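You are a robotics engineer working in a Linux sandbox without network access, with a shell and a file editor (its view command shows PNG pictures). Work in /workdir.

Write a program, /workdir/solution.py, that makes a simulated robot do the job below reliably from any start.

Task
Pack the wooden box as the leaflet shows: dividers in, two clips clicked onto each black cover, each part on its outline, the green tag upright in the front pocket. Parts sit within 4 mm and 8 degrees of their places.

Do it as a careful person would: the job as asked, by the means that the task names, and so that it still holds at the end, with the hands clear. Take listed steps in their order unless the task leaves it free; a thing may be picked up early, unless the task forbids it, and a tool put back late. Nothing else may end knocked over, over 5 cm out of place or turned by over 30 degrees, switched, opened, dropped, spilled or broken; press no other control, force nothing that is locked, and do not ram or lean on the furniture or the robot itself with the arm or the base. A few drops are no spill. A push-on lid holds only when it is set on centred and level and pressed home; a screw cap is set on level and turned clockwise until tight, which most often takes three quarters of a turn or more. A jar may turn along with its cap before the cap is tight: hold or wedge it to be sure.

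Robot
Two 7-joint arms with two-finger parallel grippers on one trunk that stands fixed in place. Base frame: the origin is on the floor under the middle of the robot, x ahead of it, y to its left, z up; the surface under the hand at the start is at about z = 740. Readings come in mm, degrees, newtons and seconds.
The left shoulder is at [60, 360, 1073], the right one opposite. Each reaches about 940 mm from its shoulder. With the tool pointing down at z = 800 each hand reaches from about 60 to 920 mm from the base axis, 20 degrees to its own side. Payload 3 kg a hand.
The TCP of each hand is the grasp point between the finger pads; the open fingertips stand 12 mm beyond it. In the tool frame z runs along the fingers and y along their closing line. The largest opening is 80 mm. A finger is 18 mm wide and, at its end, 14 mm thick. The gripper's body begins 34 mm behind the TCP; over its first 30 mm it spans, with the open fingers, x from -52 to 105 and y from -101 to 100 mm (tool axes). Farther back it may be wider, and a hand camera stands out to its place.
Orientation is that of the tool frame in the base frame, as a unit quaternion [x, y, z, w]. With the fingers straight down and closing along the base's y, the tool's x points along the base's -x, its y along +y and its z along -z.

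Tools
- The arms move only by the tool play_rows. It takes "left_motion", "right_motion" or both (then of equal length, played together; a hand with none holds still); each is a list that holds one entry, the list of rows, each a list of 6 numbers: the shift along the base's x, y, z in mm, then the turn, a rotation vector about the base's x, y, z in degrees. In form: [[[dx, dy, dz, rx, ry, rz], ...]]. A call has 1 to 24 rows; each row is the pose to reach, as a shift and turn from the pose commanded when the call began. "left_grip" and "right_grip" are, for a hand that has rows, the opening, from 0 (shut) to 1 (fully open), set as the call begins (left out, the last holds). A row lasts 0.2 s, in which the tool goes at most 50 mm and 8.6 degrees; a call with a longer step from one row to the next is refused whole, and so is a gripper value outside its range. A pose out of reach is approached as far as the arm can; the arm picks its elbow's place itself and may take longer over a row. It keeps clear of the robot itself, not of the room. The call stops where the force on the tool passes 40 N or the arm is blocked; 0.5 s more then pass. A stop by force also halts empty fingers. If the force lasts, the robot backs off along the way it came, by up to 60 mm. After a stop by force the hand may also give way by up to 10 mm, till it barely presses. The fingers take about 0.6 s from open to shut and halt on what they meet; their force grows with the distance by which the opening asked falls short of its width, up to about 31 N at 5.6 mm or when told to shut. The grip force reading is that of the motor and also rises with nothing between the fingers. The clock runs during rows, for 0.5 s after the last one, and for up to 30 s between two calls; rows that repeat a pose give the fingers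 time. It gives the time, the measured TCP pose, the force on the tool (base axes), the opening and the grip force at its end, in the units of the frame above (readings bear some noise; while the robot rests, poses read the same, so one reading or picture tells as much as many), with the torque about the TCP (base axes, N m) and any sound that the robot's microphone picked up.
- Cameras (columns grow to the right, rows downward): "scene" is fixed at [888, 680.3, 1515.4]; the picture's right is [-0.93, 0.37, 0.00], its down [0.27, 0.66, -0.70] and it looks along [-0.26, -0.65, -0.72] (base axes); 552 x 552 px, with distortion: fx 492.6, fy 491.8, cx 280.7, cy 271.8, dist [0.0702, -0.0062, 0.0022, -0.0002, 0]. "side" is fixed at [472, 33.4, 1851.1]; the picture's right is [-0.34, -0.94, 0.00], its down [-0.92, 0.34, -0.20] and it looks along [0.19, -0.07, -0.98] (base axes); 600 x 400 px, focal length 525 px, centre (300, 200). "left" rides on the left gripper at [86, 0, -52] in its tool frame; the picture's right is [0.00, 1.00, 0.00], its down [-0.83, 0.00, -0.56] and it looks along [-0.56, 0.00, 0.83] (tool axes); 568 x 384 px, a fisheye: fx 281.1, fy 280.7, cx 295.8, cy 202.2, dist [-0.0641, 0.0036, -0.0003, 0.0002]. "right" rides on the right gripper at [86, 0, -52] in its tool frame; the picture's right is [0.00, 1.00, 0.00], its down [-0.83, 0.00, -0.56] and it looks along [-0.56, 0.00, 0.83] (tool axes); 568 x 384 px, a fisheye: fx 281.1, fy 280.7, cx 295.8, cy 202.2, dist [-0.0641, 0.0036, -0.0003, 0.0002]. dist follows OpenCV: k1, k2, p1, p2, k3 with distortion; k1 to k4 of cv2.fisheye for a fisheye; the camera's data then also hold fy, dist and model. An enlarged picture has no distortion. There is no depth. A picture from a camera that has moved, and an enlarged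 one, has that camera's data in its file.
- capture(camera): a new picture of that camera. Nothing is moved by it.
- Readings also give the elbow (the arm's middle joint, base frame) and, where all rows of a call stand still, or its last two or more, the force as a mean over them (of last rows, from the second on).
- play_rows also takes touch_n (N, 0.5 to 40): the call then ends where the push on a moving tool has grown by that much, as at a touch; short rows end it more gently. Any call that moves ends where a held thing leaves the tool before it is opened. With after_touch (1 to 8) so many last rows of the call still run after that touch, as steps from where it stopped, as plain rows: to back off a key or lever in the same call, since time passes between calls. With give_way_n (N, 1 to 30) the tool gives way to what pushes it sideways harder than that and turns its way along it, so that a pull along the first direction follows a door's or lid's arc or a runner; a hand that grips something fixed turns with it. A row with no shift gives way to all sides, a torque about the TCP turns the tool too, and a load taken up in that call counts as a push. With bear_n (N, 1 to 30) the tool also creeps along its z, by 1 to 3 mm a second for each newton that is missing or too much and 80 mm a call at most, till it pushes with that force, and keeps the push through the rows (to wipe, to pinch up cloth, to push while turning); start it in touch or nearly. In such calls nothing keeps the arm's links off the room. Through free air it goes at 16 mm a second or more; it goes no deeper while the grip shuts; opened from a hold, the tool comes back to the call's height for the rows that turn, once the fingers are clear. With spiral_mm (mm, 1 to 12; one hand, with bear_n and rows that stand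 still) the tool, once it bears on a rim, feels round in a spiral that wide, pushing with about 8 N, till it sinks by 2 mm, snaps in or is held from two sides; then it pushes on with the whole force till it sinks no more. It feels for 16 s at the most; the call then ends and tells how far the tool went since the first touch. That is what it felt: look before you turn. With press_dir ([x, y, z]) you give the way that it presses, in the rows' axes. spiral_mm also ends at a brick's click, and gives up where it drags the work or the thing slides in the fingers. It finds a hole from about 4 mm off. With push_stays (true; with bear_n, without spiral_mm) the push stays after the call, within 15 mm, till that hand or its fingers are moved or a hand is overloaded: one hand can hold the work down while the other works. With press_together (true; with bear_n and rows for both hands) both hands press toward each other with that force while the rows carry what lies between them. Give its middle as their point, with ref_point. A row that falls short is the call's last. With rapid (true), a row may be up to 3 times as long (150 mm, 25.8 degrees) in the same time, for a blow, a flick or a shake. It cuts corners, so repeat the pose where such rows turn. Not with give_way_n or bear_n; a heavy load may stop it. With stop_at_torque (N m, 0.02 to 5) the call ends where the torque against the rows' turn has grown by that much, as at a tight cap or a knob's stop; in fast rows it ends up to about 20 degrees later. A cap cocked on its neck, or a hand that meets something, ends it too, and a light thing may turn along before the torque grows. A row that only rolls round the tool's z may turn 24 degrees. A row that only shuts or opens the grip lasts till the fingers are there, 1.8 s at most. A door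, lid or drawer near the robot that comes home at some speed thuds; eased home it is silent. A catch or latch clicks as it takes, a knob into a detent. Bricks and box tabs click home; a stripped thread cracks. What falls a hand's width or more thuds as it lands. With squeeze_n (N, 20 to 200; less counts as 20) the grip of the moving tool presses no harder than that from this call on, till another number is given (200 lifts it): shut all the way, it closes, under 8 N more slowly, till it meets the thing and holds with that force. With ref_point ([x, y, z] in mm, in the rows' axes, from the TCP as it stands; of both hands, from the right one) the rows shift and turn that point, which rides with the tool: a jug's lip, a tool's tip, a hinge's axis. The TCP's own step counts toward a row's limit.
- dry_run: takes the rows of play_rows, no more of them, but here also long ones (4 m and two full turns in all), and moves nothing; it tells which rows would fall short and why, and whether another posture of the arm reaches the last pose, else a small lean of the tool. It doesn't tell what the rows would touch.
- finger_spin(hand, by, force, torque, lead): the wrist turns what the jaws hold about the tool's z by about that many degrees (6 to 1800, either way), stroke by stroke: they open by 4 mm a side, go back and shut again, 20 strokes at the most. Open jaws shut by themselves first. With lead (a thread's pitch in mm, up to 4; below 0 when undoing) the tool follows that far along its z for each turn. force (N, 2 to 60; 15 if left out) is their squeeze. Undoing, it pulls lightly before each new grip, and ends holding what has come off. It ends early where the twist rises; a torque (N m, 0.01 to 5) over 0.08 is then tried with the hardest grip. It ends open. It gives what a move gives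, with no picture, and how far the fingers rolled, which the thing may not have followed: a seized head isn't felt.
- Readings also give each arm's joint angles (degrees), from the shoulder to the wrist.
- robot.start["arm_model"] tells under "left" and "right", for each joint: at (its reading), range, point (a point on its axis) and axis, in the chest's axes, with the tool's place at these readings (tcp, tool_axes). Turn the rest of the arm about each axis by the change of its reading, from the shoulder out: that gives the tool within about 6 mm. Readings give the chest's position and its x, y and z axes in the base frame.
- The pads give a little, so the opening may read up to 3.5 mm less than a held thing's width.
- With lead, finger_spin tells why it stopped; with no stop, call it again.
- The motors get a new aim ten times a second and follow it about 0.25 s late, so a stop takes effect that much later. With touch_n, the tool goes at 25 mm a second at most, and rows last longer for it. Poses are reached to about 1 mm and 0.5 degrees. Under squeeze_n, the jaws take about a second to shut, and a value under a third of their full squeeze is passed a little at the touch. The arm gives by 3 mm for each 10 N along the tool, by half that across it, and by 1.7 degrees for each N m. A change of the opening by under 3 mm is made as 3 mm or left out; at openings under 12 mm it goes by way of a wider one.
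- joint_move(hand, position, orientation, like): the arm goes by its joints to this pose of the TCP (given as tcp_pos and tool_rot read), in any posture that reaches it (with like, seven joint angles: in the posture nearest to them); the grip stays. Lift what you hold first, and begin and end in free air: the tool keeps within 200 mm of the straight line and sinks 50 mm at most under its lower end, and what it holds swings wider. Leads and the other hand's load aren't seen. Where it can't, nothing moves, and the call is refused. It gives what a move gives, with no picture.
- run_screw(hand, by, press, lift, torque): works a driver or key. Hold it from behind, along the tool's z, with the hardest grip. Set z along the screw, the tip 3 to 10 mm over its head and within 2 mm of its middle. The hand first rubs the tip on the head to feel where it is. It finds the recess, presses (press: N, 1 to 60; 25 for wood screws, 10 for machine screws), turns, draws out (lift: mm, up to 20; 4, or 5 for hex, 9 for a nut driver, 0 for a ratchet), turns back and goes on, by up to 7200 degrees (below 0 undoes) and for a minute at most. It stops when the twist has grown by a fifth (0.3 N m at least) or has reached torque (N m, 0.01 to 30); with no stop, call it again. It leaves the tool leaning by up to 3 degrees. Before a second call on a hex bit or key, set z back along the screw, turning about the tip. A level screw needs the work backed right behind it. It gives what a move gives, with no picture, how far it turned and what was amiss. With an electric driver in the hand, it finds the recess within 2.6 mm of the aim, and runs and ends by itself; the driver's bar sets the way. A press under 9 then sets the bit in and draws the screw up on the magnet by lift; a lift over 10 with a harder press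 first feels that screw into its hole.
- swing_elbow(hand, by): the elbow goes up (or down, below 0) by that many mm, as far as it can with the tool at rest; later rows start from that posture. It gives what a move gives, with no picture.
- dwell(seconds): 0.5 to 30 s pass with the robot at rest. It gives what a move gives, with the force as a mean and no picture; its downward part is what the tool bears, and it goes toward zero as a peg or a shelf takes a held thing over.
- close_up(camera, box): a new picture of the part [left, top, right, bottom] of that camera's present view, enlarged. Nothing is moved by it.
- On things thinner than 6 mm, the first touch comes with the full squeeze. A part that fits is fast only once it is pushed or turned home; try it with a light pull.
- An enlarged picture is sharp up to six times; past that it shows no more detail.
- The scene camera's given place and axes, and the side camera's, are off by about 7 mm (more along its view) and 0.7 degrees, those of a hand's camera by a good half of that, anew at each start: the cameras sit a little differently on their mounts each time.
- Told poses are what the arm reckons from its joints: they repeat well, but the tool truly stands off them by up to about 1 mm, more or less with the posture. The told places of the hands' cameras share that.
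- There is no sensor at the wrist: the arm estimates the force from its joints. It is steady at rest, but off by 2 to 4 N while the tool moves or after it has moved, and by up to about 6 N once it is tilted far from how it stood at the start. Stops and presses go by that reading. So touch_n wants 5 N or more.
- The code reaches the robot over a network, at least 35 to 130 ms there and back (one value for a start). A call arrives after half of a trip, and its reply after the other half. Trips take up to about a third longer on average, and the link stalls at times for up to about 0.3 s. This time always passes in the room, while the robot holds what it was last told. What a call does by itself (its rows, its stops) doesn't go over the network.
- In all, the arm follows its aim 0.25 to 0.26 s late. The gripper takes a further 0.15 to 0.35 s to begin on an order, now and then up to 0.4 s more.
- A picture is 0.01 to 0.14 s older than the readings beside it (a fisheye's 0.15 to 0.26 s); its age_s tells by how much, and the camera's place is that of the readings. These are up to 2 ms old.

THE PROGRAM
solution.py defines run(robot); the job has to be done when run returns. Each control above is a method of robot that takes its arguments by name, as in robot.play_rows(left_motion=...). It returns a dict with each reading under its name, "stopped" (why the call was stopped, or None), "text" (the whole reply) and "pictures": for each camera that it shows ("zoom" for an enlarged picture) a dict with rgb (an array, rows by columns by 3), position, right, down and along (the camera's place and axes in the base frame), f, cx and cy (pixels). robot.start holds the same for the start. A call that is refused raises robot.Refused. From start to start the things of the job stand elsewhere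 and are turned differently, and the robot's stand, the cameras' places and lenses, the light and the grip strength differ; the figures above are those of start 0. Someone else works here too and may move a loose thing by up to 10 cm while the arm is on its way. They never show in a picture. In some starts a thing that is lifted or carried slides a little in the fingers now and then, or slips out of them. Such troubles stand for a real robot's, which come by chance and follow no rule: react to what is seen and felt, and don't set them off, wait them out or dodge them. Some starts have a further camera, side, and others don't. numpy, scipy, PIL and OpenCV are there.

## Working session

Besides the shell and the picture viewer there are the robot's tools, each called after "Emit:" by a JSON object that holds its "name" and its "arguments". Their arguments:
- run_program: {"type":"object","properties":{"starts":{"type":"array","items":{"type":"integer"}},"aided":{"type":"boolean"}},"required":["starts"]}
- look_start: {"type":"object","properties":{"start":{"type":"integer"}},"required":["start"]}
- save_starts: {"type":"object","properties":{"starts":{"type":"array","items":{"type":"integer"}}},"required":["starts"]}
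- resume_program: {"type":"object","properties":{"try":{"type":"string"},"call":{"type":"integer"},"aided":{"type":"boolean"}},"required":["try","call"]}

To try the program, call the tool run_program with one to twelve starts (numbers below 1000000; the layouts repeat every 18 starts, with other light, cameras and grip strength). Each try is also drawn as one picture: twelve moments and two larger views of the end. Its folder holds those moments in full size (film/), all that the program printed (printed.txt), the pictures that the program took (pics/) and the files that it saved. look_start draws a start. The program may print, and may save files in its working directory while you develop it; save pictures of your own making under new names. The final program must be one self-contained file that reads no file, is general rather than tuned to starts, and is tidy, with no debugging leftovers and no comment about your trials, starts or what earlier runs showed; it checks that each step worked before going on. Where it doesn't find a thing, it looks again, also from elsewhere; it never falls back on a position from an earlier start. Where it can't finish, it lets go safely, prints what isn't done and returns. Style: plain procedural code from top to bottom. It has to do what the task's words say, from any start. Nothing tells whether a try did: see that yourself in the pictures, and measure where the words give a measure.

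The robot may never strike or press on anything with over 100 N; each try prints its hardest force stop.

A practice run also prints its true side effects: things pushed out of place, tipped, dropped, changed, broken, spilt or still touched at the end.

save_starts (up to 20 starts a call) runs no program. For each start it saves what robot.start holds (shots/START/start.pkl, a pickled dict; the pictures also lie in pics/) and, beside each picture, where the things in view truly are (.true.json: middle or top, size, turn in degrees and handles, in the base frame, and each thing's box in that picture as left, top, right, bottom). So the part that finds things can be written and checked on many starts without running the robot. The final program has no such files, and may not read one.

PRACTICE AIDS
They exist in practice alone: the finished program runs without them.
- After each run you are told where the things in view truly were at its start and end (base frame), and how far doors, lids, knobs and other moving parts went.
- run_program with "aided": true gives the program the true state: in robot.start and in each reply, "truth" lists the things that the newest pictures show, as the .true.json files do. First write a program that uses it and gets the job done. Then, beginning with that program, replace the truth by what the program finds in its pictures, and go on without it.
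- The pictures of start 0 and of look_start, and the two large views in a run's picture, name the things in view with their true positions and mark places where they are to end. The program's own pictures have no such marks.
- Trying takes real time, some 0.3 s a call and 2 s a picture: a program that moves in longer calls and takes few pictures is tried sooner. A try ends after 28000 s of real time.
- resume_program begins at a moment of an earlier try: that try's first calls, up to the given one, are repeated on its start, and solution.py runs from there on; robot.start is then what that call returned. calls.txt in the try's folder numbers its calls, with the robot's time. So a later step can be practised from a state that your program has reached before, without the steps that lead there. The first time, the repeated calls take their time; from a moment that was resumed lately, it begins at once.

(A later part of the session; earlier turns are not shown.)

```bash
cd /workdir; for s in 139 140; do echo "=== $s"; grep -v " press \|anyhow\| box \[\|measure.*True\| stop \| socket \| pressed \| take \| in hand " runs/019_start$s/notes.txt | cut -c1-150 | tail -42; done
```

```text
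=== 139
#630 CHECK bezel [-0.4 0.8 -0.0] -0.40
#634 CHECK cup [-0.7 0.1 -0.0] 0.09
#638 CHECK cup [0.0 -0.4 -0.0] -0.21
#638 == job cover left 0 0 0 [623.3 15.4] [625.5 16.3] True False 13.47
#654 put cover left -0.20 1.30
#661 CHECK cover [-1.8 -1.2 0.0] -0.04
#668 CHECK cover [-2.6 -6.9 0.0] -0.06
#672 CHECK cover [-0.4 -2.2 -0.0] 0.34
#676 CHECK bezel [-0.6 1.3 -0.0] 0.02
#680 CHECK bezel [-0.4 0.9 -0.0] -0.43
#684 CHECK cup [-1.0 0.5 -0.0] 0.07
#688 CHECK cup [0.0 -0.6 -0.0] -0.21
#688 == job cover left 0 0 0 [624.6 18.6] [625.7 16.5] True False 15.25
#704 put cover left 0.20 2.00
#711 CHECK cover [-0.4 0.1 0.0] -0.96
#718 CHECK cover [-0.8 -5.9 0.0] -1.14
#722 CHECK cover [-0.6 -2.0 -0.0] 0.29
#726 CHECK bezel [-0.4 1.3 -0.0] 0.06
#730 CHECK bezel [-0.3 1.2 -0.0] -0.44
#734 CHECK cup [-0.8 0.3 -0.0] 0.08
#738 CHECK cup [0.2 -0.3 -0.0] -0.21
#738 == job cover left 0 0 0 [625.3 16.5] [625.4 16.3] True False 13.47
#754 put cover left 0.20 4.40
#761 CHECK cover [-0.4 -2.4 -0.0] -0.92
#768 CHECK cover [-0.7 -6.0 -0.0] -1.06
#772 CHECK cover [-0.4 -1.7 -0.0] 0.31
#776 CHECK bezel [-0.4 1.1 -0.0] 0.02
#780 CHECK bezel [-0.2 1.2 -0.0] -0.46
#784 CHECK cup [-0.9 0.4 -0.0] 0.10
#788 CHECK cup [0.1 -0.5 -0.0] -0.17
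#788 == job cover left 0 0 0 [625.4 16.7] [625.6 16.5] True False 13.47
#805 put cover left 0.70 4.20
#812 CHECK cover [-0.4 -5.4 0.0] -0.51
#812 == job cover left 0 0 0 [620.7 16.3] [626.0 15.3] True False 13.46
#826 put cover left 0.10 1.70
#833 CHECK cover [0.5 0.8 0.0] -0.19
#840 CHECK cover [0.3 -2.5 0.0] -0.35
#844 CHECK cover [-0.4 -2.3 -0.0] 0.30
#848 CHECK bezel [-0.1 1.0 -0.0] -0.04
#852 CHECK bezel [-0.3 0.9 -0.0] -0.39
#856 CHECK cup [-0.8 0.4 -0.0] 0.06
#860 CHECK cup [0.2 -0.4 -0.0] -0.17
=== 140
#150 FOUND cover 0.90 [529.4 -155.5 747.5] 0.00
#150 == job cover left 0 0 5 [529.4 -155.5] [634.8 185.4] True False 22.74
#171 put cover left 0.27 3.00
#178 CHECK cover [-0.0 -1.0 0.0] 0.06
#178 == job cover right 0 0 9 [741.6 -141.1] [560.0 -155.4] False False 67.02
#196 put cover right 0.89 3.10
#199 == job cover left 0 0 0 [560.0 -155.4] [745.7 176.3] True False 13.94
#220 put cover left 0.00 0.10
#227 CHECK cover [-0.2 -0.2 0.0] -0.03
#227 == job clip left 0 0 0 [530.6 407.9] [610.1 186.4] True False 11.60
#272 CHECK clip [-0.5 0.5 0.0] 0.00
#272 == job clip left 0 0 0 [525.0 447.7] [658.6 182.2] True False 11.40
#316 CHECK clip [-0.1 -0.5 0.0] 0.00
#320 CHECK cover [0.1 -1.5 0.0] 0.51
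#320 == job clip left 0 0 0 [689.8 520.5] [721.1 178.5] True False 13.96
#365 CHECK clip [-0.5 -0.8 0.0] 0.00
#365 == job clip left 0 8 0 [734.1 514.9] [768.4 175.0] True False 43.28
#414 CHECK clip [-0.3 -0.5 0.0] 0.00
#418 CHECK cover [-0.9 -3.3 -0.0] 0.30
#418 == job cover left 0 0 0 [741.9 177.2] [745.1 176.1] True False 14.49
#432 put cover left -0.00 1.10
#439 CHECK cover [1.2 2.2 0.0] 0.29
#439 == job cup left 0 0 0 [472.6 92.3] [627.0 90.1] True False 22.95
#457 put cup left 0.64 0.90
#464 CHECK cup [-0.1 -0.6 0.0] 0.36
#464 == job cup right 0 16 -5 [895.8 -234.2] [739.5 80.4] True False 56.20
#482 put cup right 0.20 2.30
#489 CHECK cup [-0.5 1.0 0.0] 0.10
#489 == job bezel right 0 0 0 [565.8 -258.0] [621.2 -7.8] True False 8.63
#493 measure bezel [3.4 -3.6 0.5] 0.01 1.00 False
#510 FOUND bezel 0.68 [606.7 -312.9 748.5] 0.00
#530 FOUND bezel 0.72 [607.3 -313.2 749.3] 0.88
#530 == job bezel right 0 0 0 [734.3 -226.5] [621.2 -7.8] True False 9.07
#549 put bezel right 0.59 2.60
#556 CHECK bezel [-0.4 -0.3 0.0] 0.63
#556 == job bezel right 0 0 0 [607.2 -313.3] [731.7 -16.0] True False 10.29
#574 put bezel right 0.66 1.00
#581 CHECK bezel [-3.1 0.1 -0.0] 0.11
#581 == job bezel right 0 0 0 [733.1 -13.8] [732.8 -17.0] True False 19.81
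#584 measure bezel [-0.1 -0.1 -0.0] 0.63 1.00 False
#600 FOUND bezel 0.54 [733.3 -14.1 758.5] 0.00
#622 FOUND bezel 0.55 [627.8 88.8 773.1] 2.92
```

```bash
cd /workdir; grep -v " press \|anyhow\| stop " runs/019_start139/notes.txt | cut -c1-150 | awk -F'[# ]' '$2>=612 && $2<=722'; ls runs/019_start139 | grep -E "o06[2-7]|o07[01]" | tr '\n' ' '
```

```text
#617 box [4.7 -0.7 -0.3] 0.57 0.81
#618 measure cover [-6.0 1.4 -0.0] 0.71 0.99 True
#618 CHECK cover [0.8 -8.1 -0.0] -0.60
#621 box [-6.5 1.1 -0.1] 0.83 0.42
#622 measure cover [-0.0 0.4 -0.1] 0.63 1.00 True
#622 CHECK cover [-0.9 -2.3 -0.0] 0.31
#625 box [0.7 0.2 -0.0] 0.73 0.47
#626 measure bezel [-0.5 0.0 -0.0] 0.59 1.00 True
#626 CHECK bezel [-0.5 0.8 -0.0] 0.04
#629 box [0.2 -0.3 0.0] 0.62 0.80
#630 measure bezel [-0.1 0.1 0.1] 0.45 1.00 True
#630 CHECK bezel [-0.4 0.8 -0.0] -0.40
#633 box [-0.3 0.5 -0.0] 0.77 0.55
#634 measure cup [-0.9 -0.5 -0.0] 0.94 1.00 True
#634 CHECK cup [-0.7 0.1 -0.0] 0.09
#637 box [0.0 -0.5 0.1] 0.64 0.88
#638 measure cup [-0.5 -0.6 -0.0] 0.95 1.00 True
#638 CHECK cup [0.0 -0.4 -0.0] -0.21
#638 == job cover left 0 0 0 [623.3 15.4] [625.5 16.3] True False 13.47
#643 measure cover [0.7 -1.2 0.4] 0.56 0.88 True
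#647 take cover left -0.30 10.00 2.40
#654 put cover left -0.20 1.30
#660 box [1.3 -0.2 0.3] 0.66 0.80
#661 measure cover [-1.1 0.7 -0.0] 0.85 1.00 True
#661 CHECK cover [-1.8 -1.2 0.0] -0.04
#667 box [4.4 -0.9 -0.2] 0.57 0.81
#668 measure cover [-5.6 1.5 -0.0] 0.79 0.99 True
#668 CHECK cover [-2.6 -6.9 0.0] -0.06
#671 box [-6.2 1.4 -0.1] 0.85 0.43
#672 measure cover [0.0 -0.4 0.0] 0.63 1.00 True
#672 CHECK cover [-0.4 -2.2 -0.0] 0.34
#675 box [0.1 -0.1 0.1] 0.75 0.47
#676 measure bezel [0.5 0.1 -0.0] 0.59 1.00 True
#676 CHECK bezel [-0.6 1.3 -0.0] 0.02
#679 box [0.7 -0.4 -0.0] 0.60 0.80
#680 measure bezel [0.1 -0.0 -0.0] 0.44 1.00 True
#680 CHECK bezel [-0.4 0.9 -0.0] -0.43
#683 box [-0.8 0.4 -0.0] 0.75 0.55
#684 measure cup [0.4 0.2 -0.0] 0.96 1.00 True
#684 CHECK cup [-1.0 0.5 -0.0] 0.07
#687 box [0.7 0.0 0.1] 0.65 0.88
#688 measure cup [-0.1 0.0 0.0] 0.95 1.00 True
#688 CHECK cup [0.0 -0.6 -0.0] -0.21
#688 == job cover left 0 0 0 [624.6 18.6] [625.7 16.5] True False 15.25
#693 measure cover [1.1 -0.6 0.5] 0.62 0.88 True
#697 take cover left 0.10 10.00 1.90
#704 put cover left 0.20 2.00
#710 box [0.4 -0.7 0.3] 0.68 0.79
#711 measure cover [-1.1 0.6 -1.0] 0.72 1.00 True
#711 CHECK cover [-0.4 0.1 0.0] -0.96
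#717 box [4.9 -0.8 -0.3] 0.57 0.81
#718 measure cover [-5.9 1.1 -0.2] 0.75 0.96 True
#718 CHECK cover [-0.8 -5.9 0.0] -1.14
#721 box [-6.3 1.4 -0.1] 0.85 0.42
#722 measure cover [0.2 0.1 -0.1] 0.64 1.00 True
#722 CHECK cover [-0.6 -2.0 -0.0] 0.29
o0621_box.jpg o0622_measure.jpg o0625_box.jpg o0626_measure.jpg o0629_box.jpg o0630_measure.jpg o0633_box.jpg o0634_measure.jpg o0637_box.jpg o0638_measure.jpg o0643_measure.jpg o0660_box.jpg o0661_measure.jpg o0667_box.jpg o0668_measure.jpg o0671_box.jpg o0672_measure.jpg o0675_box.jpg o0676_measure.jpg o0679_box.jpg o0710_box.jpg o0711_measure.jpg o0717_box.jpg o0718_measure.jpg 
```

```bash
cd /workdir/runs/019_start139; cat ../../dev/mont.py; python ../../dev/mont.py 2 700 0 o0660_box.jpg o0667_box.jpg o0668_measure.jpg o0671_box.jpg; cat ../../src/20_see.py ../../src/30_fit.py
```

```text
import sys
from PIL import Image, ImageDraw
# usage: mont.py cols size rot files...
cols=int(sys.argv[1]); size=int(sys.argv[2]); rot=int(sys.argv[3]); fs=sys.argv[4:]
ims=[Image.open(f).convert('RGB').rotate(rot) for f in fs]
ims=[i.resize((size,int(i.height*size/i.width)),Image.LANCZOS) for i in ims]
h=max(i.height for i in ims)
W=Image.new('RGB',(size*cols,h*((len(ims)+cols-1)//cols)))
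for k,i in enumerate(ims):
    ImageDraw.Draw(i).text((3,3),fs[k].split('/')[-1],fill=(255,255,0))
    W.paste(i,(size*(k%cols),h*(k//cols)))
W.save('/workdir/dev/m.png')

# ------------------------------------------------------------------ pictures

def told_camera(picture):
    u, _, v = np.linalg.svd(np.array([picture["right"], picture["down"], picture["along"]]).T)
    return framed(picture["position"], u @ v)


def view_of(hand, picture):
    """A picture with the pose of the tool that took it and the blocks (fingers, body) in its way."""
    axes = told_camera(picture)[:3, :3] @ S["told mount"][hand][:3, :3].T
    half = width(hand) / 2
    blocks = [((-28, -105, -80), (28, 105, -33))]
    for side in (-1, 1):
        for depth, near, far, low, high in ((10, 0, 16, -8, 13), (11, 3, 28, -24, -6), (13, 9, 45, -36, -18)):
            ys = sorted([side * (half + near), side * (half + far)])
            blocks.append(((-depth, ys[0], low), (depth, ys[1], high)))
    return dict(picture, hand=hand, tool=framed(tool_pose(hand)[:3, 3], axes), blocks=blocks, colour=picture["rgb"].astype(np.float32))


def look(hand, at=None, span=None):
    """Take a picture; with `at` and `span`, enlarged to that many mm round that point."""
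    if at is None:
        return view_of(hand, S["robot"].capture(camera=hand)["pictures"][hand])
    whole = view_of(hand, S["lens"][hand])
    whole["tool"] = tool_pose(hand)
    rows, columns = whole["rgb"].shape[:2]
    half = np.clip(whole["f"] * span / 2 / np.linalg.norm(eye(whole) - at), 40, rows / 2 - 2)
    middle = np.clip(project(whole, at), half + 1, np.array([columns, rows]) - half - 1)
    box = [int(v) for v in (*(middle - half), *(middle + half))]
    return view_of(hand, S["robot"].close_up(camera=hand, box=box)["pictures"]["zoom"])


def camera(view):
    return view["tool"] @ S["mount"][view["hand"]]


def eye(view):
    return camera(view)[:3, 3]


def project(view, points):
    q = within(camera(view), points)
    if view.get("model") == "fisheye":
        radius = np.hypot(q[..., 0], q[..., 1]) + 1e-9
        angle = np.arctan2(radius, q[..., 2])
        scale = angle * np.polyval([*view["dist"][::-1], 1], angle ** 2) / radius
    else:
        scale = 1 / np.maximum(q[..., 2], 1e-3)
    return q[..., :2] * scale[..., None] * [view["f"], view.get("fy", view["f"])] + [view["cx"], view["cy"]]


def blocked(start, points, low, high):
    """Whether the sight lines from `start` to the points pass through the block low..high."""
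    along = points - start
    along = np.where(np.abs(along) < 1e-9, 1e-9, along)
    a, b = (np.asarray(low) - start) / along, (np.asarray(high) - start) / along
    enter, leave = np.minimum(a, b).max(-1), np.maximum(a, b).min(-1)
    return (enter < leave) & (enter < 1) & (leave > 0)


def cell_of(points):
    """A number for the compartment, wall or outside that points of the box's frame lie over."""
    x, y = points[..., 0], points[..., 1]
    inner = (np.abs(x) < BOX_INNER[0] - 1) & (np.abs(y) < BOX_INNER[1] - 1)
    outer = (np.abs(x) < BOX_OUTER[0] + 1) & (np.abs(y) < BOX_OUTER[1] + 1)
    cell = 0
    for divider in packed(*DIVIDERS):
        cell = 3 * cell + np.digitize(within(seat_of(divider["step"]), points)[..., 1], [-3, 3])
    return np.where(inner, cell, np.where(outer, -1, -2))


def sees(view, points):
    """Which points are in the picture and not behind the hand or the walls of the box."""
    rows, columns = view["rgb"].shape[:2]
    u = project(view, points)
    seen = (u > 4).all(-1) & (u < [columns - 5, rows - 5]).all(-1)
    q = within(camera(view), points)
    seen &= q[..., 2] > 0.5 * np.linalg.norm(q, axis=-1)
    start, ends = within(view["tool"], eye(view)), within(view["tool"], points[seen])
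    clear = ~np.any([blocked(start, ends, low, high) for low, high in view["blocks"]], axis=0)
    if S["box"] is not None:
        start, ends = within(S["box"], eye(view)), within(S["box"], points[seen])
        share = np.clip((RIM - 3 - ends[:, 2]) / (start[2] - ends[:, 2]), 0, 1)
        clear &= cell_of(ends) == cell_of(ends + (start - ends) * share[:, None])
    seen[seen] = clear
    return seen


def sample(image, pixels):
    flat = pixels.reshape(len(pixels), -1, 2).astype(np.float32)
    values = cv2.remap(image, flat, None, cv2.INTER_LINEAR, borderMode=cv2.BORDER_REPLICATE)
    return values.reshape(pixels.shape[:-1] + image.shape[2:])


def grid(low, high, pitch):
    """Ground points from low to high; rows run along y and columns along x."""
    return np.stack(np.meshgrid(np.arange(low[0], high[0], pitch), np.arange(low[1], high[1], pitch)), -1)


def from_above(view, ground, z):
    """The picture laid on the level z, and how sharp it is there (0 where it shows nothing)."""
    points = np.dstack([ground, np.full(ground.shape[:2], z)])
    rays = eye(view) - points
    sharp = rays[..., 2] / np.linalg.norm(rays, axis=-1) ** 2 * 250
    coarse = sees(view, points[::3, ::3]).astype(np.uint8)
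    seen = cv2.erode(coarse, np.ones((3, 3))).repeat(3, 0).repeat(3, 1)[:len(points), :points.shape[1]]
    return sample(view["colour"], project(view, points)), (seen * sharp ** 2).astype(np.float32)


# ------------------------------------------------------------------ edge models of the things
# An edge sample is a row of: point, direction (outside on its right) and how it looks.

def strokes(corners, looks, gap=4.0):
    corners = np.asarray(corners, float)
    steps = np.diff(corners, axis=0)
    lengths = np.linalg.norm(steps, axis=1) + 1e-9
    marks = np.r_[0, np.cumsum(lengths)]
    count = max(1, round(marks[-1] / gap))
    at = (np.arange(count) + 0.5) * marks[-1] / count
    k = np.searchsorted(marks, at) - 1
    along = steps[k] / lengths[k, None]
    return np.c_[corners[k] + along * (at - marks[k])[:, None], along, np.full(count, looks)]


def ring(half_x, half_y, radius, z, looks, middle=(0, 0), gap=4.0):
    """Samples along a level rectangle with round corners."""
    corners = [(middle[0] + sx * (half_x - radius) + radius * np.cos(a),
                middle[1] + sy * (half_y - radius) + radius * np.sin(a), z)
               for k, (sx, sy) in enumerate(((1, 1), (-1, 1), (-1, -1), (1, -1)))
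               for a in np.linspace(k, k + 1, 10) * np.pi / 2]
    return strokes(corners + corners[:1], looks, gap)


def facing(edges, seen_from):
    """For each sample of a ring, the tangent of the angle by which its wall faces the eye."""
    to_eye = seen_from - edges[:, :3]
    return (to_eye[:, 0] * edges[:, 4] - to_eye[:, 1] * edges[:, 3]) / np.abs(to_eye[:, 2])


def plate_edges(kind, seen_from, carried):
    """Both edges of a standing plate's top and its outline; the lower part only while it is carried."""
    x, y, z = SIZE[kind] / [2, 2, 1]
    rows = [ring(x, y, 0, z, ANY, gap=x / 18)]
    for end in (-1, 1):
        for face in (-1, 1):
            if (seen_from[0] * end > x) != (seen_from[1] * face > y):
                rows.append(strokes([(end * x, face * y, 2 if carried else z - 30), (end * x, face * y, z - 2)], ANY, 1.2))
        rows.append(strokes([(end * x, -1.0, z), (end * x, 1.0, z)], ANY, 0.5))
    if carried:
        foot = ring(x, y, 0, 0, ANY, gap=x / 18)
        rows.append(foot[facing(foot, seen_from) > 0.1])
    return np.vstack(rows)


def clip_edges(seen_from):
    flange, foot = ring(9.8, 9.8, 9.8, 6.0, LIGHT, gap=1.6), ring(8, 8, 8, 0.4, ANY, gap=1.6)
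    flange[facing(flange, seen_from) > 0.7, 6] = ANY
    ray = seen_from - flange[:, :3]
    passing = [np.linalg.norm((flange[:, :3] + ray * ((z - 6) / ray[:, 2:]))[:, :2], axis=1) for z in (9, 13, 17, 21)]
    rows = [flange[np.min(passing, axis=0) > 7], foot[facing(foot, seen_from) > 0.75], ring(3, 3, 3, 24, LIGHT, gap=1.6)]
    if np.hypot(*seen_from[:2]) > 0.5 * seen_from[2]:
        across = np.array([-seen_from[1], seen_from[0], 0]) / np.hypot(*seen_from[:2]) * 5.9
        rows += [strokes([side * across + [0, 0, 14], side * across + [0, 0, 20]], ANY, 1.2) for side in (-1, 1)]
    return np.vstack(rows)


def socket_edges(y, gap):
    return np.vstack([ring(r, r, r, SOCKET_TOP, looks, (0, y), gap) for r, looks in ((9.4, DARK), (11.7, LIGHT))])


def cover_edges(seen_from, clips):
    top, foot = ring(21, 47.9, 8.1, 13.7, DARK, gap=2.5), ring(20.6, 47.3, 8.5, 1.8, DARK, gap=2.5)
    rows = [top[facing(top, seen_from) <= 0], foot[facing(foot, seen_from) > 0], ring(18.7, 45.6, 7, 14.2, DARK, gap=4)]
    for y in SOCKETS:
        socket = np.array([0, y, SOCKET_FLOOR])
        filled = any(np.linalg.norm(clip - socket) < 15 for clip in clips)
        rows.append(clip_edges(seen_from - socket) + [*socket, 0, 0, 0, 0] if filled else socket_edges(y, 2.5))
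    return np.vstack(rows)


@functools.cache
def pieces_of(kind):
    """Points on the skin of each convex piece of a thing."""
    if kind in PLATES:
        return [lattice(corners_of(kind)[0], corners_of(kind)[-1], 8)]
    return [np.vstack([ring(*level, ANY, gap=2)[:, :3] for level in piece]) for piece in PIECES[kind]]


def outline_edges(kind, seen_from):
    """The outline of a thing from any side, with the notches of a divider."""
    axes = Rotation.align_vectors([seen_from], [[0, 0, 1]])[0].as_matrix()

    def flat(points):
        rays = (points - seen_from) @ axes
        return (-np.linalg.norm(seen_from) * rays[:, :2] / rays[:, 2:]).astype(np.float32)

    hulls = [piece[cv2.convexHull(flat(piece), returnPoints=False)[:, 0]] for piece in pieces_of(kind)]
    rows = []
    for hull in hulls:
        edges = strokes(np.vstack([hull, hull[:1]]), ANY, SIZE[kind].max() ** 0.5 / 3.5)
        others = [flat(other) for other in hulls if other is not hull]
        rows.append(edges[[all(cv2.pointPolygonTest(other, spot, True) < -0.3 for other in others) for spot in flat(edges[:, :3]).tolist()]])
    if abs(seen_from[1]) > np.hypot(seen_from[0], seen_from[2]):
        for x, low, high in NOTCHES.get(kind, []):
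            side = 2.5 * np.sign(seen_from[1])
            rows += [strokes([(x + side, 0, low), (x + side, 0, high)], ANY, 2), strokes([(x - side, 0, high), (x - side, 0, low)], ANY, 2)]
    return np.vstack(rows)


def edges_of(kind, pose, seen_from):
    """The edges, in its own frame, that a thing at this pose shows to an eye at `seen_from`."""
    seen_from = within(pose, seen_from)
    if kind == "box":
        rows = [ring(*BOX_SEAM, 0, RIM, LINE, gap=8), ring(*BOX_INNER, 0, RIM, ANY, gap=12), ring(*BOX_OUTER, 0, RIM, ANY, gap=12)]
        return np.vstack(rows + [ring(22.3, 47.3, 4, 0, LINE, STEPS[step][1], 6) for step in steps_left() if STEPS[step][0] in COLUMN])
    if kind == "cover":
        return cover_edges(seen_from, [within(pose, clip["pose"][:3, 3]) for clip in packed("clip")])
    if kind == "socket":
        return socket_edges(0, 1.2)
    if kind == "cup":
        return np.vstack([ring(22.1, 48, 13, 30, ANY, gap=3), ring(18.2, 44.1, 9.5, 30, DARK, gap=3)])
    if kind == "bezel":
        return np.vstack([ring(21.6, 47.2, 0, 17, ANY, gap=3)] + [ring(14.3, 17.7, 0, 17, ANY, (0, y), 3) for y in (-21, 21)])
    return clip_edges(seen_from) if kind == "clip" else plate_edges(kind, seen_from, S["load"] is not None)


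# ------------------------------------------------------------------ fitting the models to pictures

def edge_strengths(view, pixels, across, looks, unit, steps):
    """Edge strength at half units along the normal through each pixel, `steps` to either side."""
    along = across[:, ::-1] * [1, -1]
    offsets = np.arange(-steps - 8, steps + 9) / 2
    spots = (pixels[:, None, None] + unit[:, None, None, None] * (
        across[:, None, None] * offsets[:, None, None] + along[:, None, None] * np.arange(-2, 3)[:, None]))
    colour = sample(view["colour"], spots).mean(2)
    level = ndimage.uniform_filter1d(colour.mean(2), 33, axis=1, mode="wrap") + 15
    slope = ndimage.gaussian_filter1d(colour, 1.8, axis=1, order=1) * 4.5
    dip = ndimage.gaussian_filter1d(colour.mean(2), 2.4, axis=1, order=2) * 17
    looks = looks[:, None]
    strength = np.select([looks == ANY, looks == LINE], [np.sqrt((slope ** 2).mean(2)), dip], slope.mean(2) * looks)
    return np.maximum(strength / level, 0)[:, 8:-8]


def align(kind, pose, views, spread, frame=None, mount_spread=np.zeros(6), search=True):
    """Move a pose by about `spread` (mm and degrees in `frame`) till the model lies on the pictures.

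    With `mount_spread` the camera's seat on the hand is fitted too. Gives the pose, the share of the
    visible edges that were found and the share of the model that was visible."""
    frame = pose if frame is None else frame
    hand, spread = views[0]["hand"], np.r_[spread, mount_spread]
    mount, scales, back = S["mount"][hand], np.diag(spread)[spread > 0], np.linalg.inv(frame) @ pose

    def moved(x):
        S["mount"][hand] = mount @ nudge((x @ scales)[6:])
        return frame @ nudge((x @ scales)[:6]) @ back

    x, dice = np.zeros(len(scales)), np.random.default_rng(0).normal(size=(2000, len(scales)))
    for wide in (True, False, False, False)[0 if search else 1:]:
        slopes, strengths, total = [], [], 0
        for view in views:
            now = moved(x)
            edges = outline_edges(kind, within(now, eye(view))) if "marked" in view else edges_of(kind, now, eye(view))
            total += len(edges)
            edges = edges[sees(view, placed(now, edges[:, :3]))]
            if len(edges) == 0:
                continue
            points = placed(now, edges[:, :3])
            pixels = project(view, points)
            along = project(view, placed(now, edges[:, :3] + 0.05 * edges[:, 3:6])) - pixels
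            across = along[:, ::-1] * [-1, 1] / (np.linalg.norm(along, axis=1)[:, None] + 1e-9)
            unit = np.maximum(1, view["f"] / np.linalg.norm(points - eye(view), axis=1) / 2.5)
            steps = 90 if wide else 8
            strengths.append(edge_strengths(view, pixels, across, edges[:, 6], unit, steps))
            shifts = [project(view, placed(moved(x + 0.01 * e), edges[:, :3])) - pixels for e in np.eye(len(x))]
            slopes.append(np.einsum("kni,ni->nk", shifts, across) * 200 / unit[:, None])
        if sum(map(len, slopes)) < 8:
            return moved(0 * x), 0.0, 0.0
        slopes, strengths = np.vstack(slopes), np.vstack(strengths)
        scores, each = strengths / (strengths + 0.12), np.arange(len(slopes))
        if wide:
            typical, parents = np.median(np.linalg.norm(slopes, axis=1)), x[None]
            for share in (1, 0.3, 0.15, 0.07, 0.03):
                soft = ndimage.gaussian_filter1d(scores, max(0.5, share * typical / 10), axis=1)
                trials = np.vstack([parents, parents[np.arange(len(dice)) % len(parents)] + share * dice])
                index = np.clip(np.rint(trials @ slopes.T).astype(int) + steps, 0, 2 * steps)
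                ranks = np.argsort(0.002 * (trials ** 2).sum(1) - soft[each, index].mean(1))
                parents = trials[ranks[:int(2 + 60 * share)]]
            x = parents[0]
            continue
        middle = strengths[:, 1:-1]
        peaks = (middle >= strengths[:, :-2]) & (middle > strengths[:, 2:])
        k = np.argmax(peaks * scores[:, 1:-1] * np.exp(-(np.arange(1 - steps, steps) / 5) ** 2), axis=1) + 1
        a, b, c = strengths[each, k - 1], strengths[each, k], strengths[each, k + 1]
        found = peaks[each, k - 1] & (b > 0.03)
        offsets = k - steps + found * (a - c) / np.minimum(2 * (a - 2 * b + c), -1e-9)
        change = 0 * x
        for _ in range(6):
            miss = offsets - slopes @ change
            weights = found * scores[each, k] / (1 + (miss / 1.2) ** 2) * 0.3
            change = np.linalg.solve(slopes.T * weights @ slopes + np.eye(len(x)), slopes.T * weights @ offsets - x)
        x = x + change
    clear = np.clip((b - strengths.mean(1)) / 0.05, 0, 1) * (b > 0.7 * strengths.max(1))
    return moved(x), np.mean(found * (np.abs(miss) < 2) * clear), len(slopes) / total
```

View /workdir/dev/m.png

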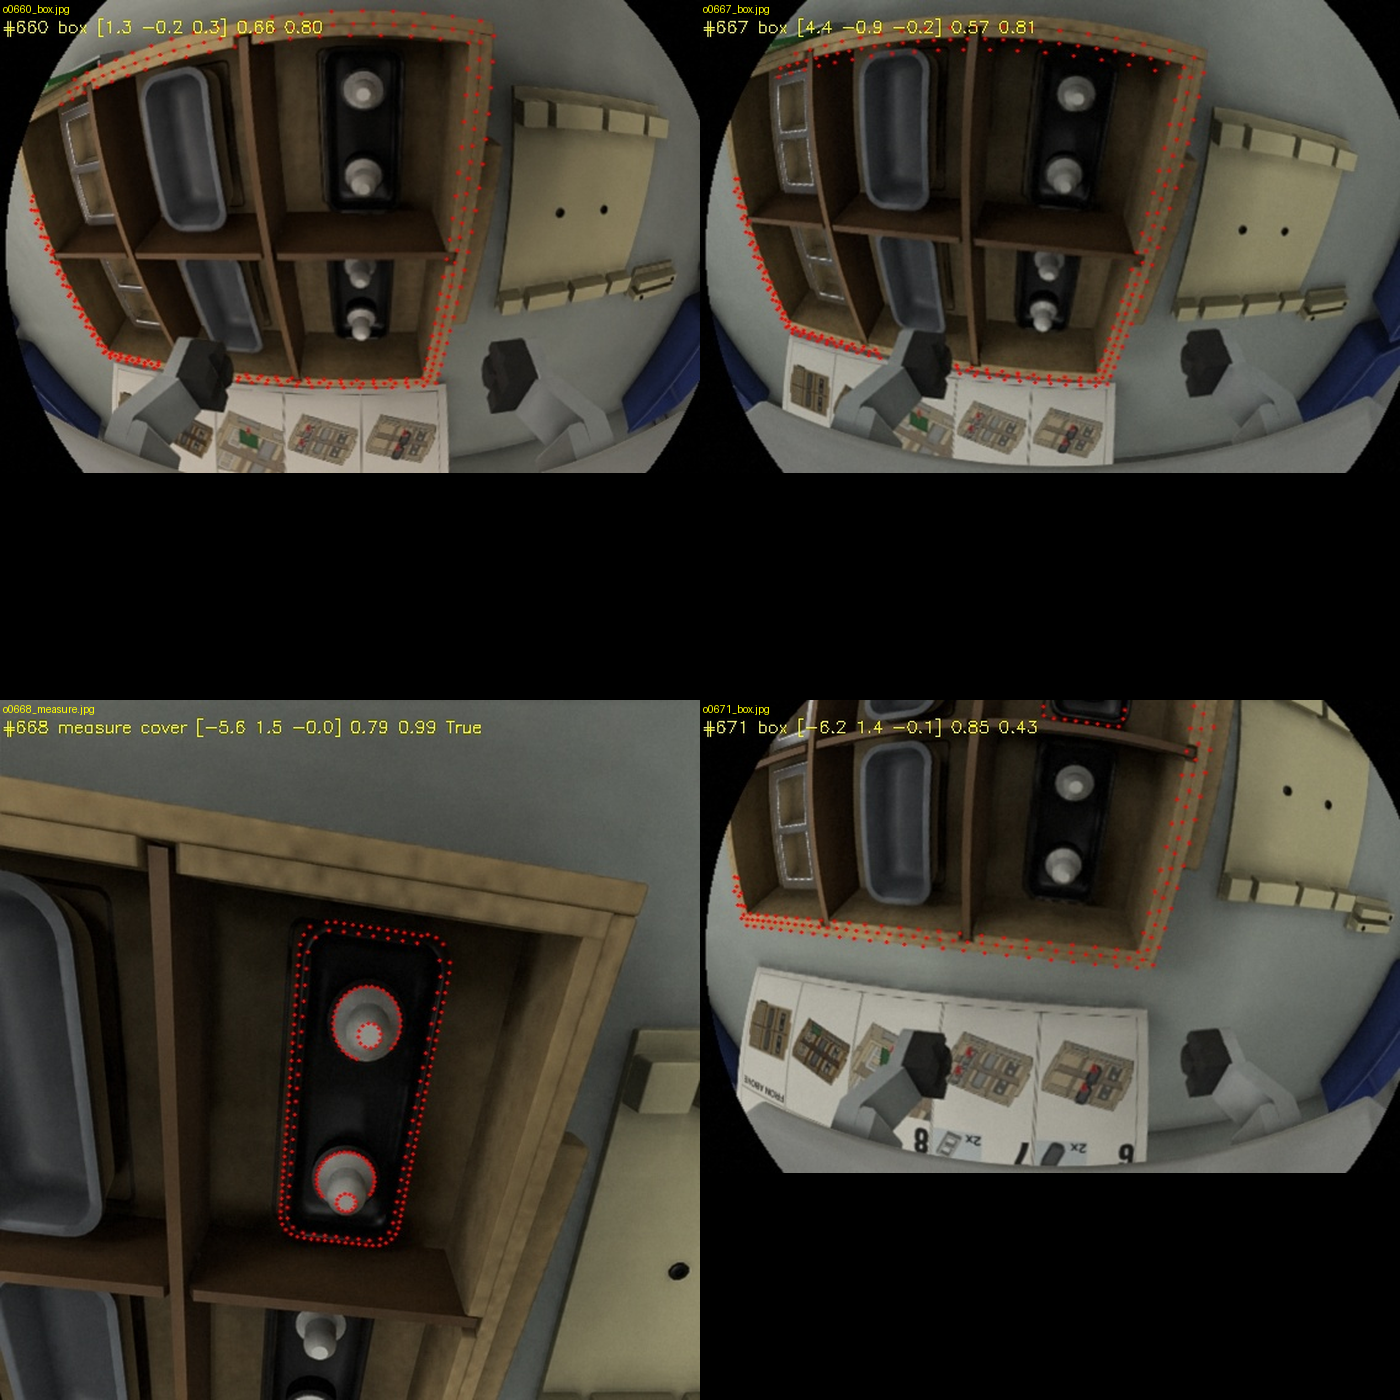

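```bash
cd /workdir; for s in 141 142; do echo "=== $s"; grep -v " press \|anyhow\| box \[\|measure.*True\| stop \| socket \| pressed \| take \| in hand \| put \| felt " runs/019_start$s/notes.txt | cut -c1-130 | awk '/CHECK/{s=$0; gsub(/[][]/,"",s); split(s,a," "); if (a[4]^2+a[5]^2<6) next} {print}' | tail -n +8 | head -75; done
```

```text
=== 141
#151 == job cover right 0 0 0 [798.3 -285.7] [550.2 -13.1] True False 11.46
#176 FOUND cover 0.79 [721.7 -266.1 747.5] 0.00
#176 == job cover right 0 0 5 [721.7 -266.1] [550.2 -12.6] True False 23.31
#202 == job clip left 0 0 0 [534.5 235.8] [563.3 -148.1] True False 11.88
#249 == job clip left 0 0 0 [607.6 322.4] [559.3 -99.3] True False 11.67
#301 == job clip left 0 0 0 [699.1 289.4] [552.6 -35.5] True False 15.68
#347 == job clip left 0 -8 0 [689.6 330.1] [548.6 11.2] True False 37.17
#396 == job cup right 0 0 0 [474.6 -335.0] [657.2 -110.9] True False 20.11
#423 == job cup right 0 8 0 [865.7 -386.1] [646.1 -3.6] True False 32.98
#455 == job bezel right 0 0 0 [610.1 -468.1] [752.2 -101.8] True False 9.40
#480 == job bezel right 0 0 0 [717.2 -476.0] [740.1 6.7] True False 11.26
#505 == job tag left 0 0 0 [784.0 304.4] [621.0 129.8] False False 47.12
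#527 == job tag right 0 0 0 [621.0 129.8] [746.7 -171.7] True False 7.43
#559 CHECK cover [-8.4 -0.6 -0.0] -0.19
#563 CHECK cover [-6.8 0.4 -0.0] -0.17
#567 CHECK bezel [-4.3 0.1 0.0] 0.09
#587 == job cover right 0 0 0 [559.2 -123.5] [561.2 -122.6] True False 15.05
#608 == job cover right 0 0 0 [549.2 -13.0] [549.8 -12.8] True False 13.27
#629 CHECK cover [-6.2 1.0 0.0] -0.04
#629 == job cover right 0 0 0 [550.1 -12.8] [556.4 -13.1] True False 16.97
#650 == job bezel left 0 0 0 [742.5 5.8] [747.2 6.3] True False 21.46
#674 CHECK bezel [6.2 -1.3 -0.0] -0.91
#674 == job bezel left 0 0 0 [747.6 6.8] [741.3 7.4] True False 19.30
#705 CHECK cover [8.1 -0.6 -0.0] -0.50
#721 == job cover right 0 0 0 [557.5 -12.6] [550.5 -12.1] True False 13.65
#739 CHECK cover [-6.8 0.6 0.0] -0.23
#739 == job cover right 0 0 0 [549.3 -12.5] [556.1 -12.4] True False 16.97
#761 CHECK cover [-6.7 0.0 -0.0] -0.42
#769 CHECK bezel [-5.2 -0.6 -0.0] 0.59
#789 == job cover right 0 0 0 [561.5 -122.8] [560.7 -122.4] True False 12.97
#810 CHECK cover [-5.8 -0.1 0.0] -0.05
#810 == job cover right 0 0 0 [561.6 -122.4] [567.4 -121.7] True False 16.82
#828 == job bezel left 0 0 0 [742.4 5.7] [747.6 7.4] True False 19.49
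#852 CHECK bezel [5.6 0.2 0.0] -0.80
#852 == job bezel left 0 0 0 [746.4 7.3] [740.9 6.5] True False 21.39
#879 measure cover [6.8 1.1 -0.1] 0.29 1.00 False
#882 measure cover [5.1 1.3 0.0] 0.21 1.00 False
#885 CHECK cover [5.8 0.5 0.0] 0.09
#889 CHECK cover [5.9 1.9 0.0] -0.53
#905 == job cover right 0 0 0 [566.8 -121.4] [560.4 -122.3] True False 13.49
#908 measure cover [-0.3 0.0 -0.1] 0.32 0.88 False
#924 FOUND cover 0.71 [566.6 -121.5 757.5] 0.00
#924 CHECK cover [5.4 0.9 0.0] -0.15
#924 == job cover right 0 0 0 [566.6 -121.5] [561.3 -123.0] True False 13.49
#945 == job cover right 0 0 0 [555.6 -11.2] [550.2 -13.1] True False 13.64
#966 CHECK cover [-5.3 -2.0 0.0] -0.35
#966 == job cover right 0 0 0 [550.9 -15.1] [556.0 -12.6] True False 16.97
#991 CHECK cover [-7.7 -0.7 -0.0] -0.21
#1003 CHECK cover [5.0 -0.1 -0.0] -0.44
#1019 == job cover right 0 0 0 [560.5 -123.2] [561.5 -122.5] True False 13.58
#1022 measure cover [0.1 4.4 1.0] 0.25 0.89 False
#1038 FOUND cover 0.66 [560.8 -123.0 757.5] 0.00
#1058 == job cover right 0 0 0 [555.5 -13.1] [550.3 -13.6] True False 13.64
#1087 CHECK cover [-6.8 -0.1 0.0] 0.33
#1103 == job cover right 0 0 0 [549.9 -13.4] [550.0 -13.1] True False 13.12
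#1128 CHECK cover [-7.6 -3.3 -0.0] -0.41
#1132 CHECK cover [-5.6 -0.0 0.0] 0.40
#1136 CHECK bezel [-6.1 -0.3 -0.0] 0.54
#1164 == job cover right 0 0 0 [560.9 -125.9] [561.1 -122.1] True False 13.14
#1167 measure cover [0.1 8.0 1.3] 0.28 0.85 False
#1183 FOUND cover 0.42 [647.7 -5.9 772.4] 8.88
#1193 == job cover right 0 0 0 [551.0 -13.6] [561.5 -122.9] True False 13.04
#1196 measure cover [0.2 0.5 0.4] 0.33 0.88 False
#1212 FOUND cover 0.61 [560.8 -123.0 757.5] 0.00
=== 142
#84 FOUND long 0.82 [699.6 -151.5 784.5] 101.61
#84 == job long right 11 0 0 [680.9 -138.9] [383.0 -614.4] False False 144.63
#123 way up long 0.49 0.05
#123 FOUND long 0.89 [360.5 -613.3 742.0] 90.00
#123 == job long right 12 0 0 [383.5 -613.4] [695.1 29.8] False True 70.04
#148 handover [0.0 0.2 -0.2 -0.1 -0.3 0.1] 3.20 [-0.6, 0.8, 1.0]
#161 == job long right 0 0 0 [695.1 29.8] [674.0 -214.3] True False 7.23
#188 == job short right 0 0 0 [695.3 74.9] [679.2 -166.8] True False 7.55
#211 == job short right 0 0 0 [694.4 120.5] [667.0 -261.9] True False 6.69
#237 == job cover right 0 0 9 [607.6 -443.3] [631.8 -112.0] True False 24.91
#262 == job cover right 0 0 9 [735.4 -432.1] [740.1 -125.8] True False 28.93
#287 == job clip right 0 0 0 [420.8 164.5] [607.4 -109.7] True False 11.59
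#333 == job clip right 0 0 0 [561.6 147.6] [655.4 -116.1] True False 12.14
#384 CHECK cover [2.5 -2.5 0.0] -0.20
#384 == job cover right 0 0 0 [628.6 -114.0] [631.4 -111.8] True False 13.72
#405 == job clip left 0 8 0 [639.4 239.7] [716.4 -124.3] True False 48.27
#457 == job clip left 0 0 0 [725.0 181.5] [520.0 25.9] False False 62.55
#476 == job clip right 0 0 0 [520.0 25.9] [763.4 -130.2] True False 12.40
#530 == job cup right 0 0 0 [579.9 -609.9] [618.7 -206.7] True False 20.10
#555 == job cup right 0 0 0 [820.3 -495.7] [728.0 -221.7] True False 22.97
#580 == job bezel right 0 0 0 [795.8 -606.7] [606.8 -302.5] True False 11.57
#605 == job bezel right 0 0 0 [438.2 -435.1] [716.1 -316.9] True False 14.66
#630 == job tag left 0 8 0 [784.7 205.3] [541.5 -282.9] True False 18.85
#641 LOST tag [664.8 -34.7 813.3]
#659 FOUND tag 0.77 [691.2 86.5 774.9] 0.51
#659 == job tag right 0 0 0 [691.5 86.4] [541.1 -283.3] True False 8.23
#729 FOUND tag 0.75 [622.6 35.9 788.3] 0.45
#729 == job tag right 0 0 0 [622.6 36.2] [533.7 -282.8] True False 6.38
#756 measure tag [1.1 -2.5 -0.0] 0.58 1.00 False
#759 measure tag [-6.9 1.6 -0.2] 0.65 1.00 False
#762 measure tag [3.0 -3.2 -0.6] 0.53 1.00 False
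#778 FOUND tag 0.74 [533.2 -282.7 770.3] 0.71
#778 CHECK tag [0.4 -7.7 -21.7] -0.20
#778 == job tag right 0 0 0 [533.5 -283.0] [541.1 -283.7] True False 21.04
#847 FOUND tag 0.74 [621.7 35.6 788.6] 0.66
#847 == job tag right 0 0 0 [621.6 36.0] [541.0 -283.0] True False 6.49
#918 FOUND tag 0.70 [619.2 35.6 791.7] 1.36
#918 == job tag right 0 0 0 [618.9 35.0] [541.3 -283.5] True False 6.86
#989 way up tag 1.12 0.28
#989 FOUND tag 0.70 [618.4 -19.9 752.8] 88.87
#989 == drag tag right [93.0 -0.0 0.0] [618.4 -19.9 777.5] [-93.7 53.7 0.0]
#1015 way up tag 1.12 0.28
#1015 FOUND tag 0.69 [618.4 -19.9 752.2] 89.78
#1026 way up tag 0.28 1.16
#1026 FOUND tag 0.75 [619.3 -19.5 751.9] 89.79
#1026 == drag tag right [93.4 -0.0 0.0] [619.3 -19.5 775.7] [-78.0 44.8 0.0]
#1053 way up tag 0.26 1.12
#1053 FOUND tag 0.71 [618.4 -20.1 752.3] 89.12
#1053 == drag tag right [107.8 -0.0 0.0] [618.4 -20.1 776.6] [-98.9 56.8 0.0]
#1078 way up tag 0.28 1.14
#1078 FOUND tag 0.68 [618.0 -20.5 753.0] 88.37
#1088 way up tag 0.30 1.25
#1088 FOUND tag 0.74 [618.1 -21.1 752.5] 88.34
#1088 == drag tag right [93.2 -0.0 0.0] [619.9 -12.6 776.8] [-98.8 56.8 0.0]
#1112 way up tag 0.33 1.22
#1112 FOUND tag 0.73 [617.7 -22.4 743.2] 89.29
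#1112 == drag tag right [81.5 -0.0 0.0] [619.1 -13.5 758.3] [-119.0 15.4 0.0]
#1139 way up tag 0.23 1.23
#1139 FOUND tag 0.89 [522.3 -8.8 742.0] 90.00
#1139 == job tag right 2 0 0 [554.0 -13.2] [620.7 29.5] False True 69.10
#1163 handover [0.4 -0.0 -0.2 -0.0 0.0 -0.1] 59.20 [-0.1, 1.5, 1.8]
#1196 way up tag 1.16 0.12
#1196 FOUND tag 0.89 [641.1 55.5 758.6] 90.23
#1196 == job tag left 4 0 0 [641.1 23.5] [552.0 32.9] False False 168.87
#1235 way up tag 0.97 0.18
#1235 FOUND tag 0.87 [520.0 33.6 742.0] 90.00
#1235 == job tag right 2 0 0 [552.0 34.1] [620.7 29.5] False True 67.99
#1260 handover [-0.5 -0.3 -0.1 0.1 -0.1 -0.1] 59.20 [-0.5, 0.8, 1.6]
#1293 way up tag 0.14 1.13
#1293 FOUND tag 0.92 [652.8 53.0 756.5] 90.36
#1293 == job tag right 5 0 0 [652.8 21.0] [552.0 32.5] False False 148.69
#1307 LOST tag [552.7 32.8 801.9]
#1327 way up tag 0.90 0.16
#1327 FOUND tag 0.87 [532.7 36.4 742.0] 90.00
#1327 == job tag right 2 0 0 [564.4 31.5] [620.7 29.5] False True 67.75
```

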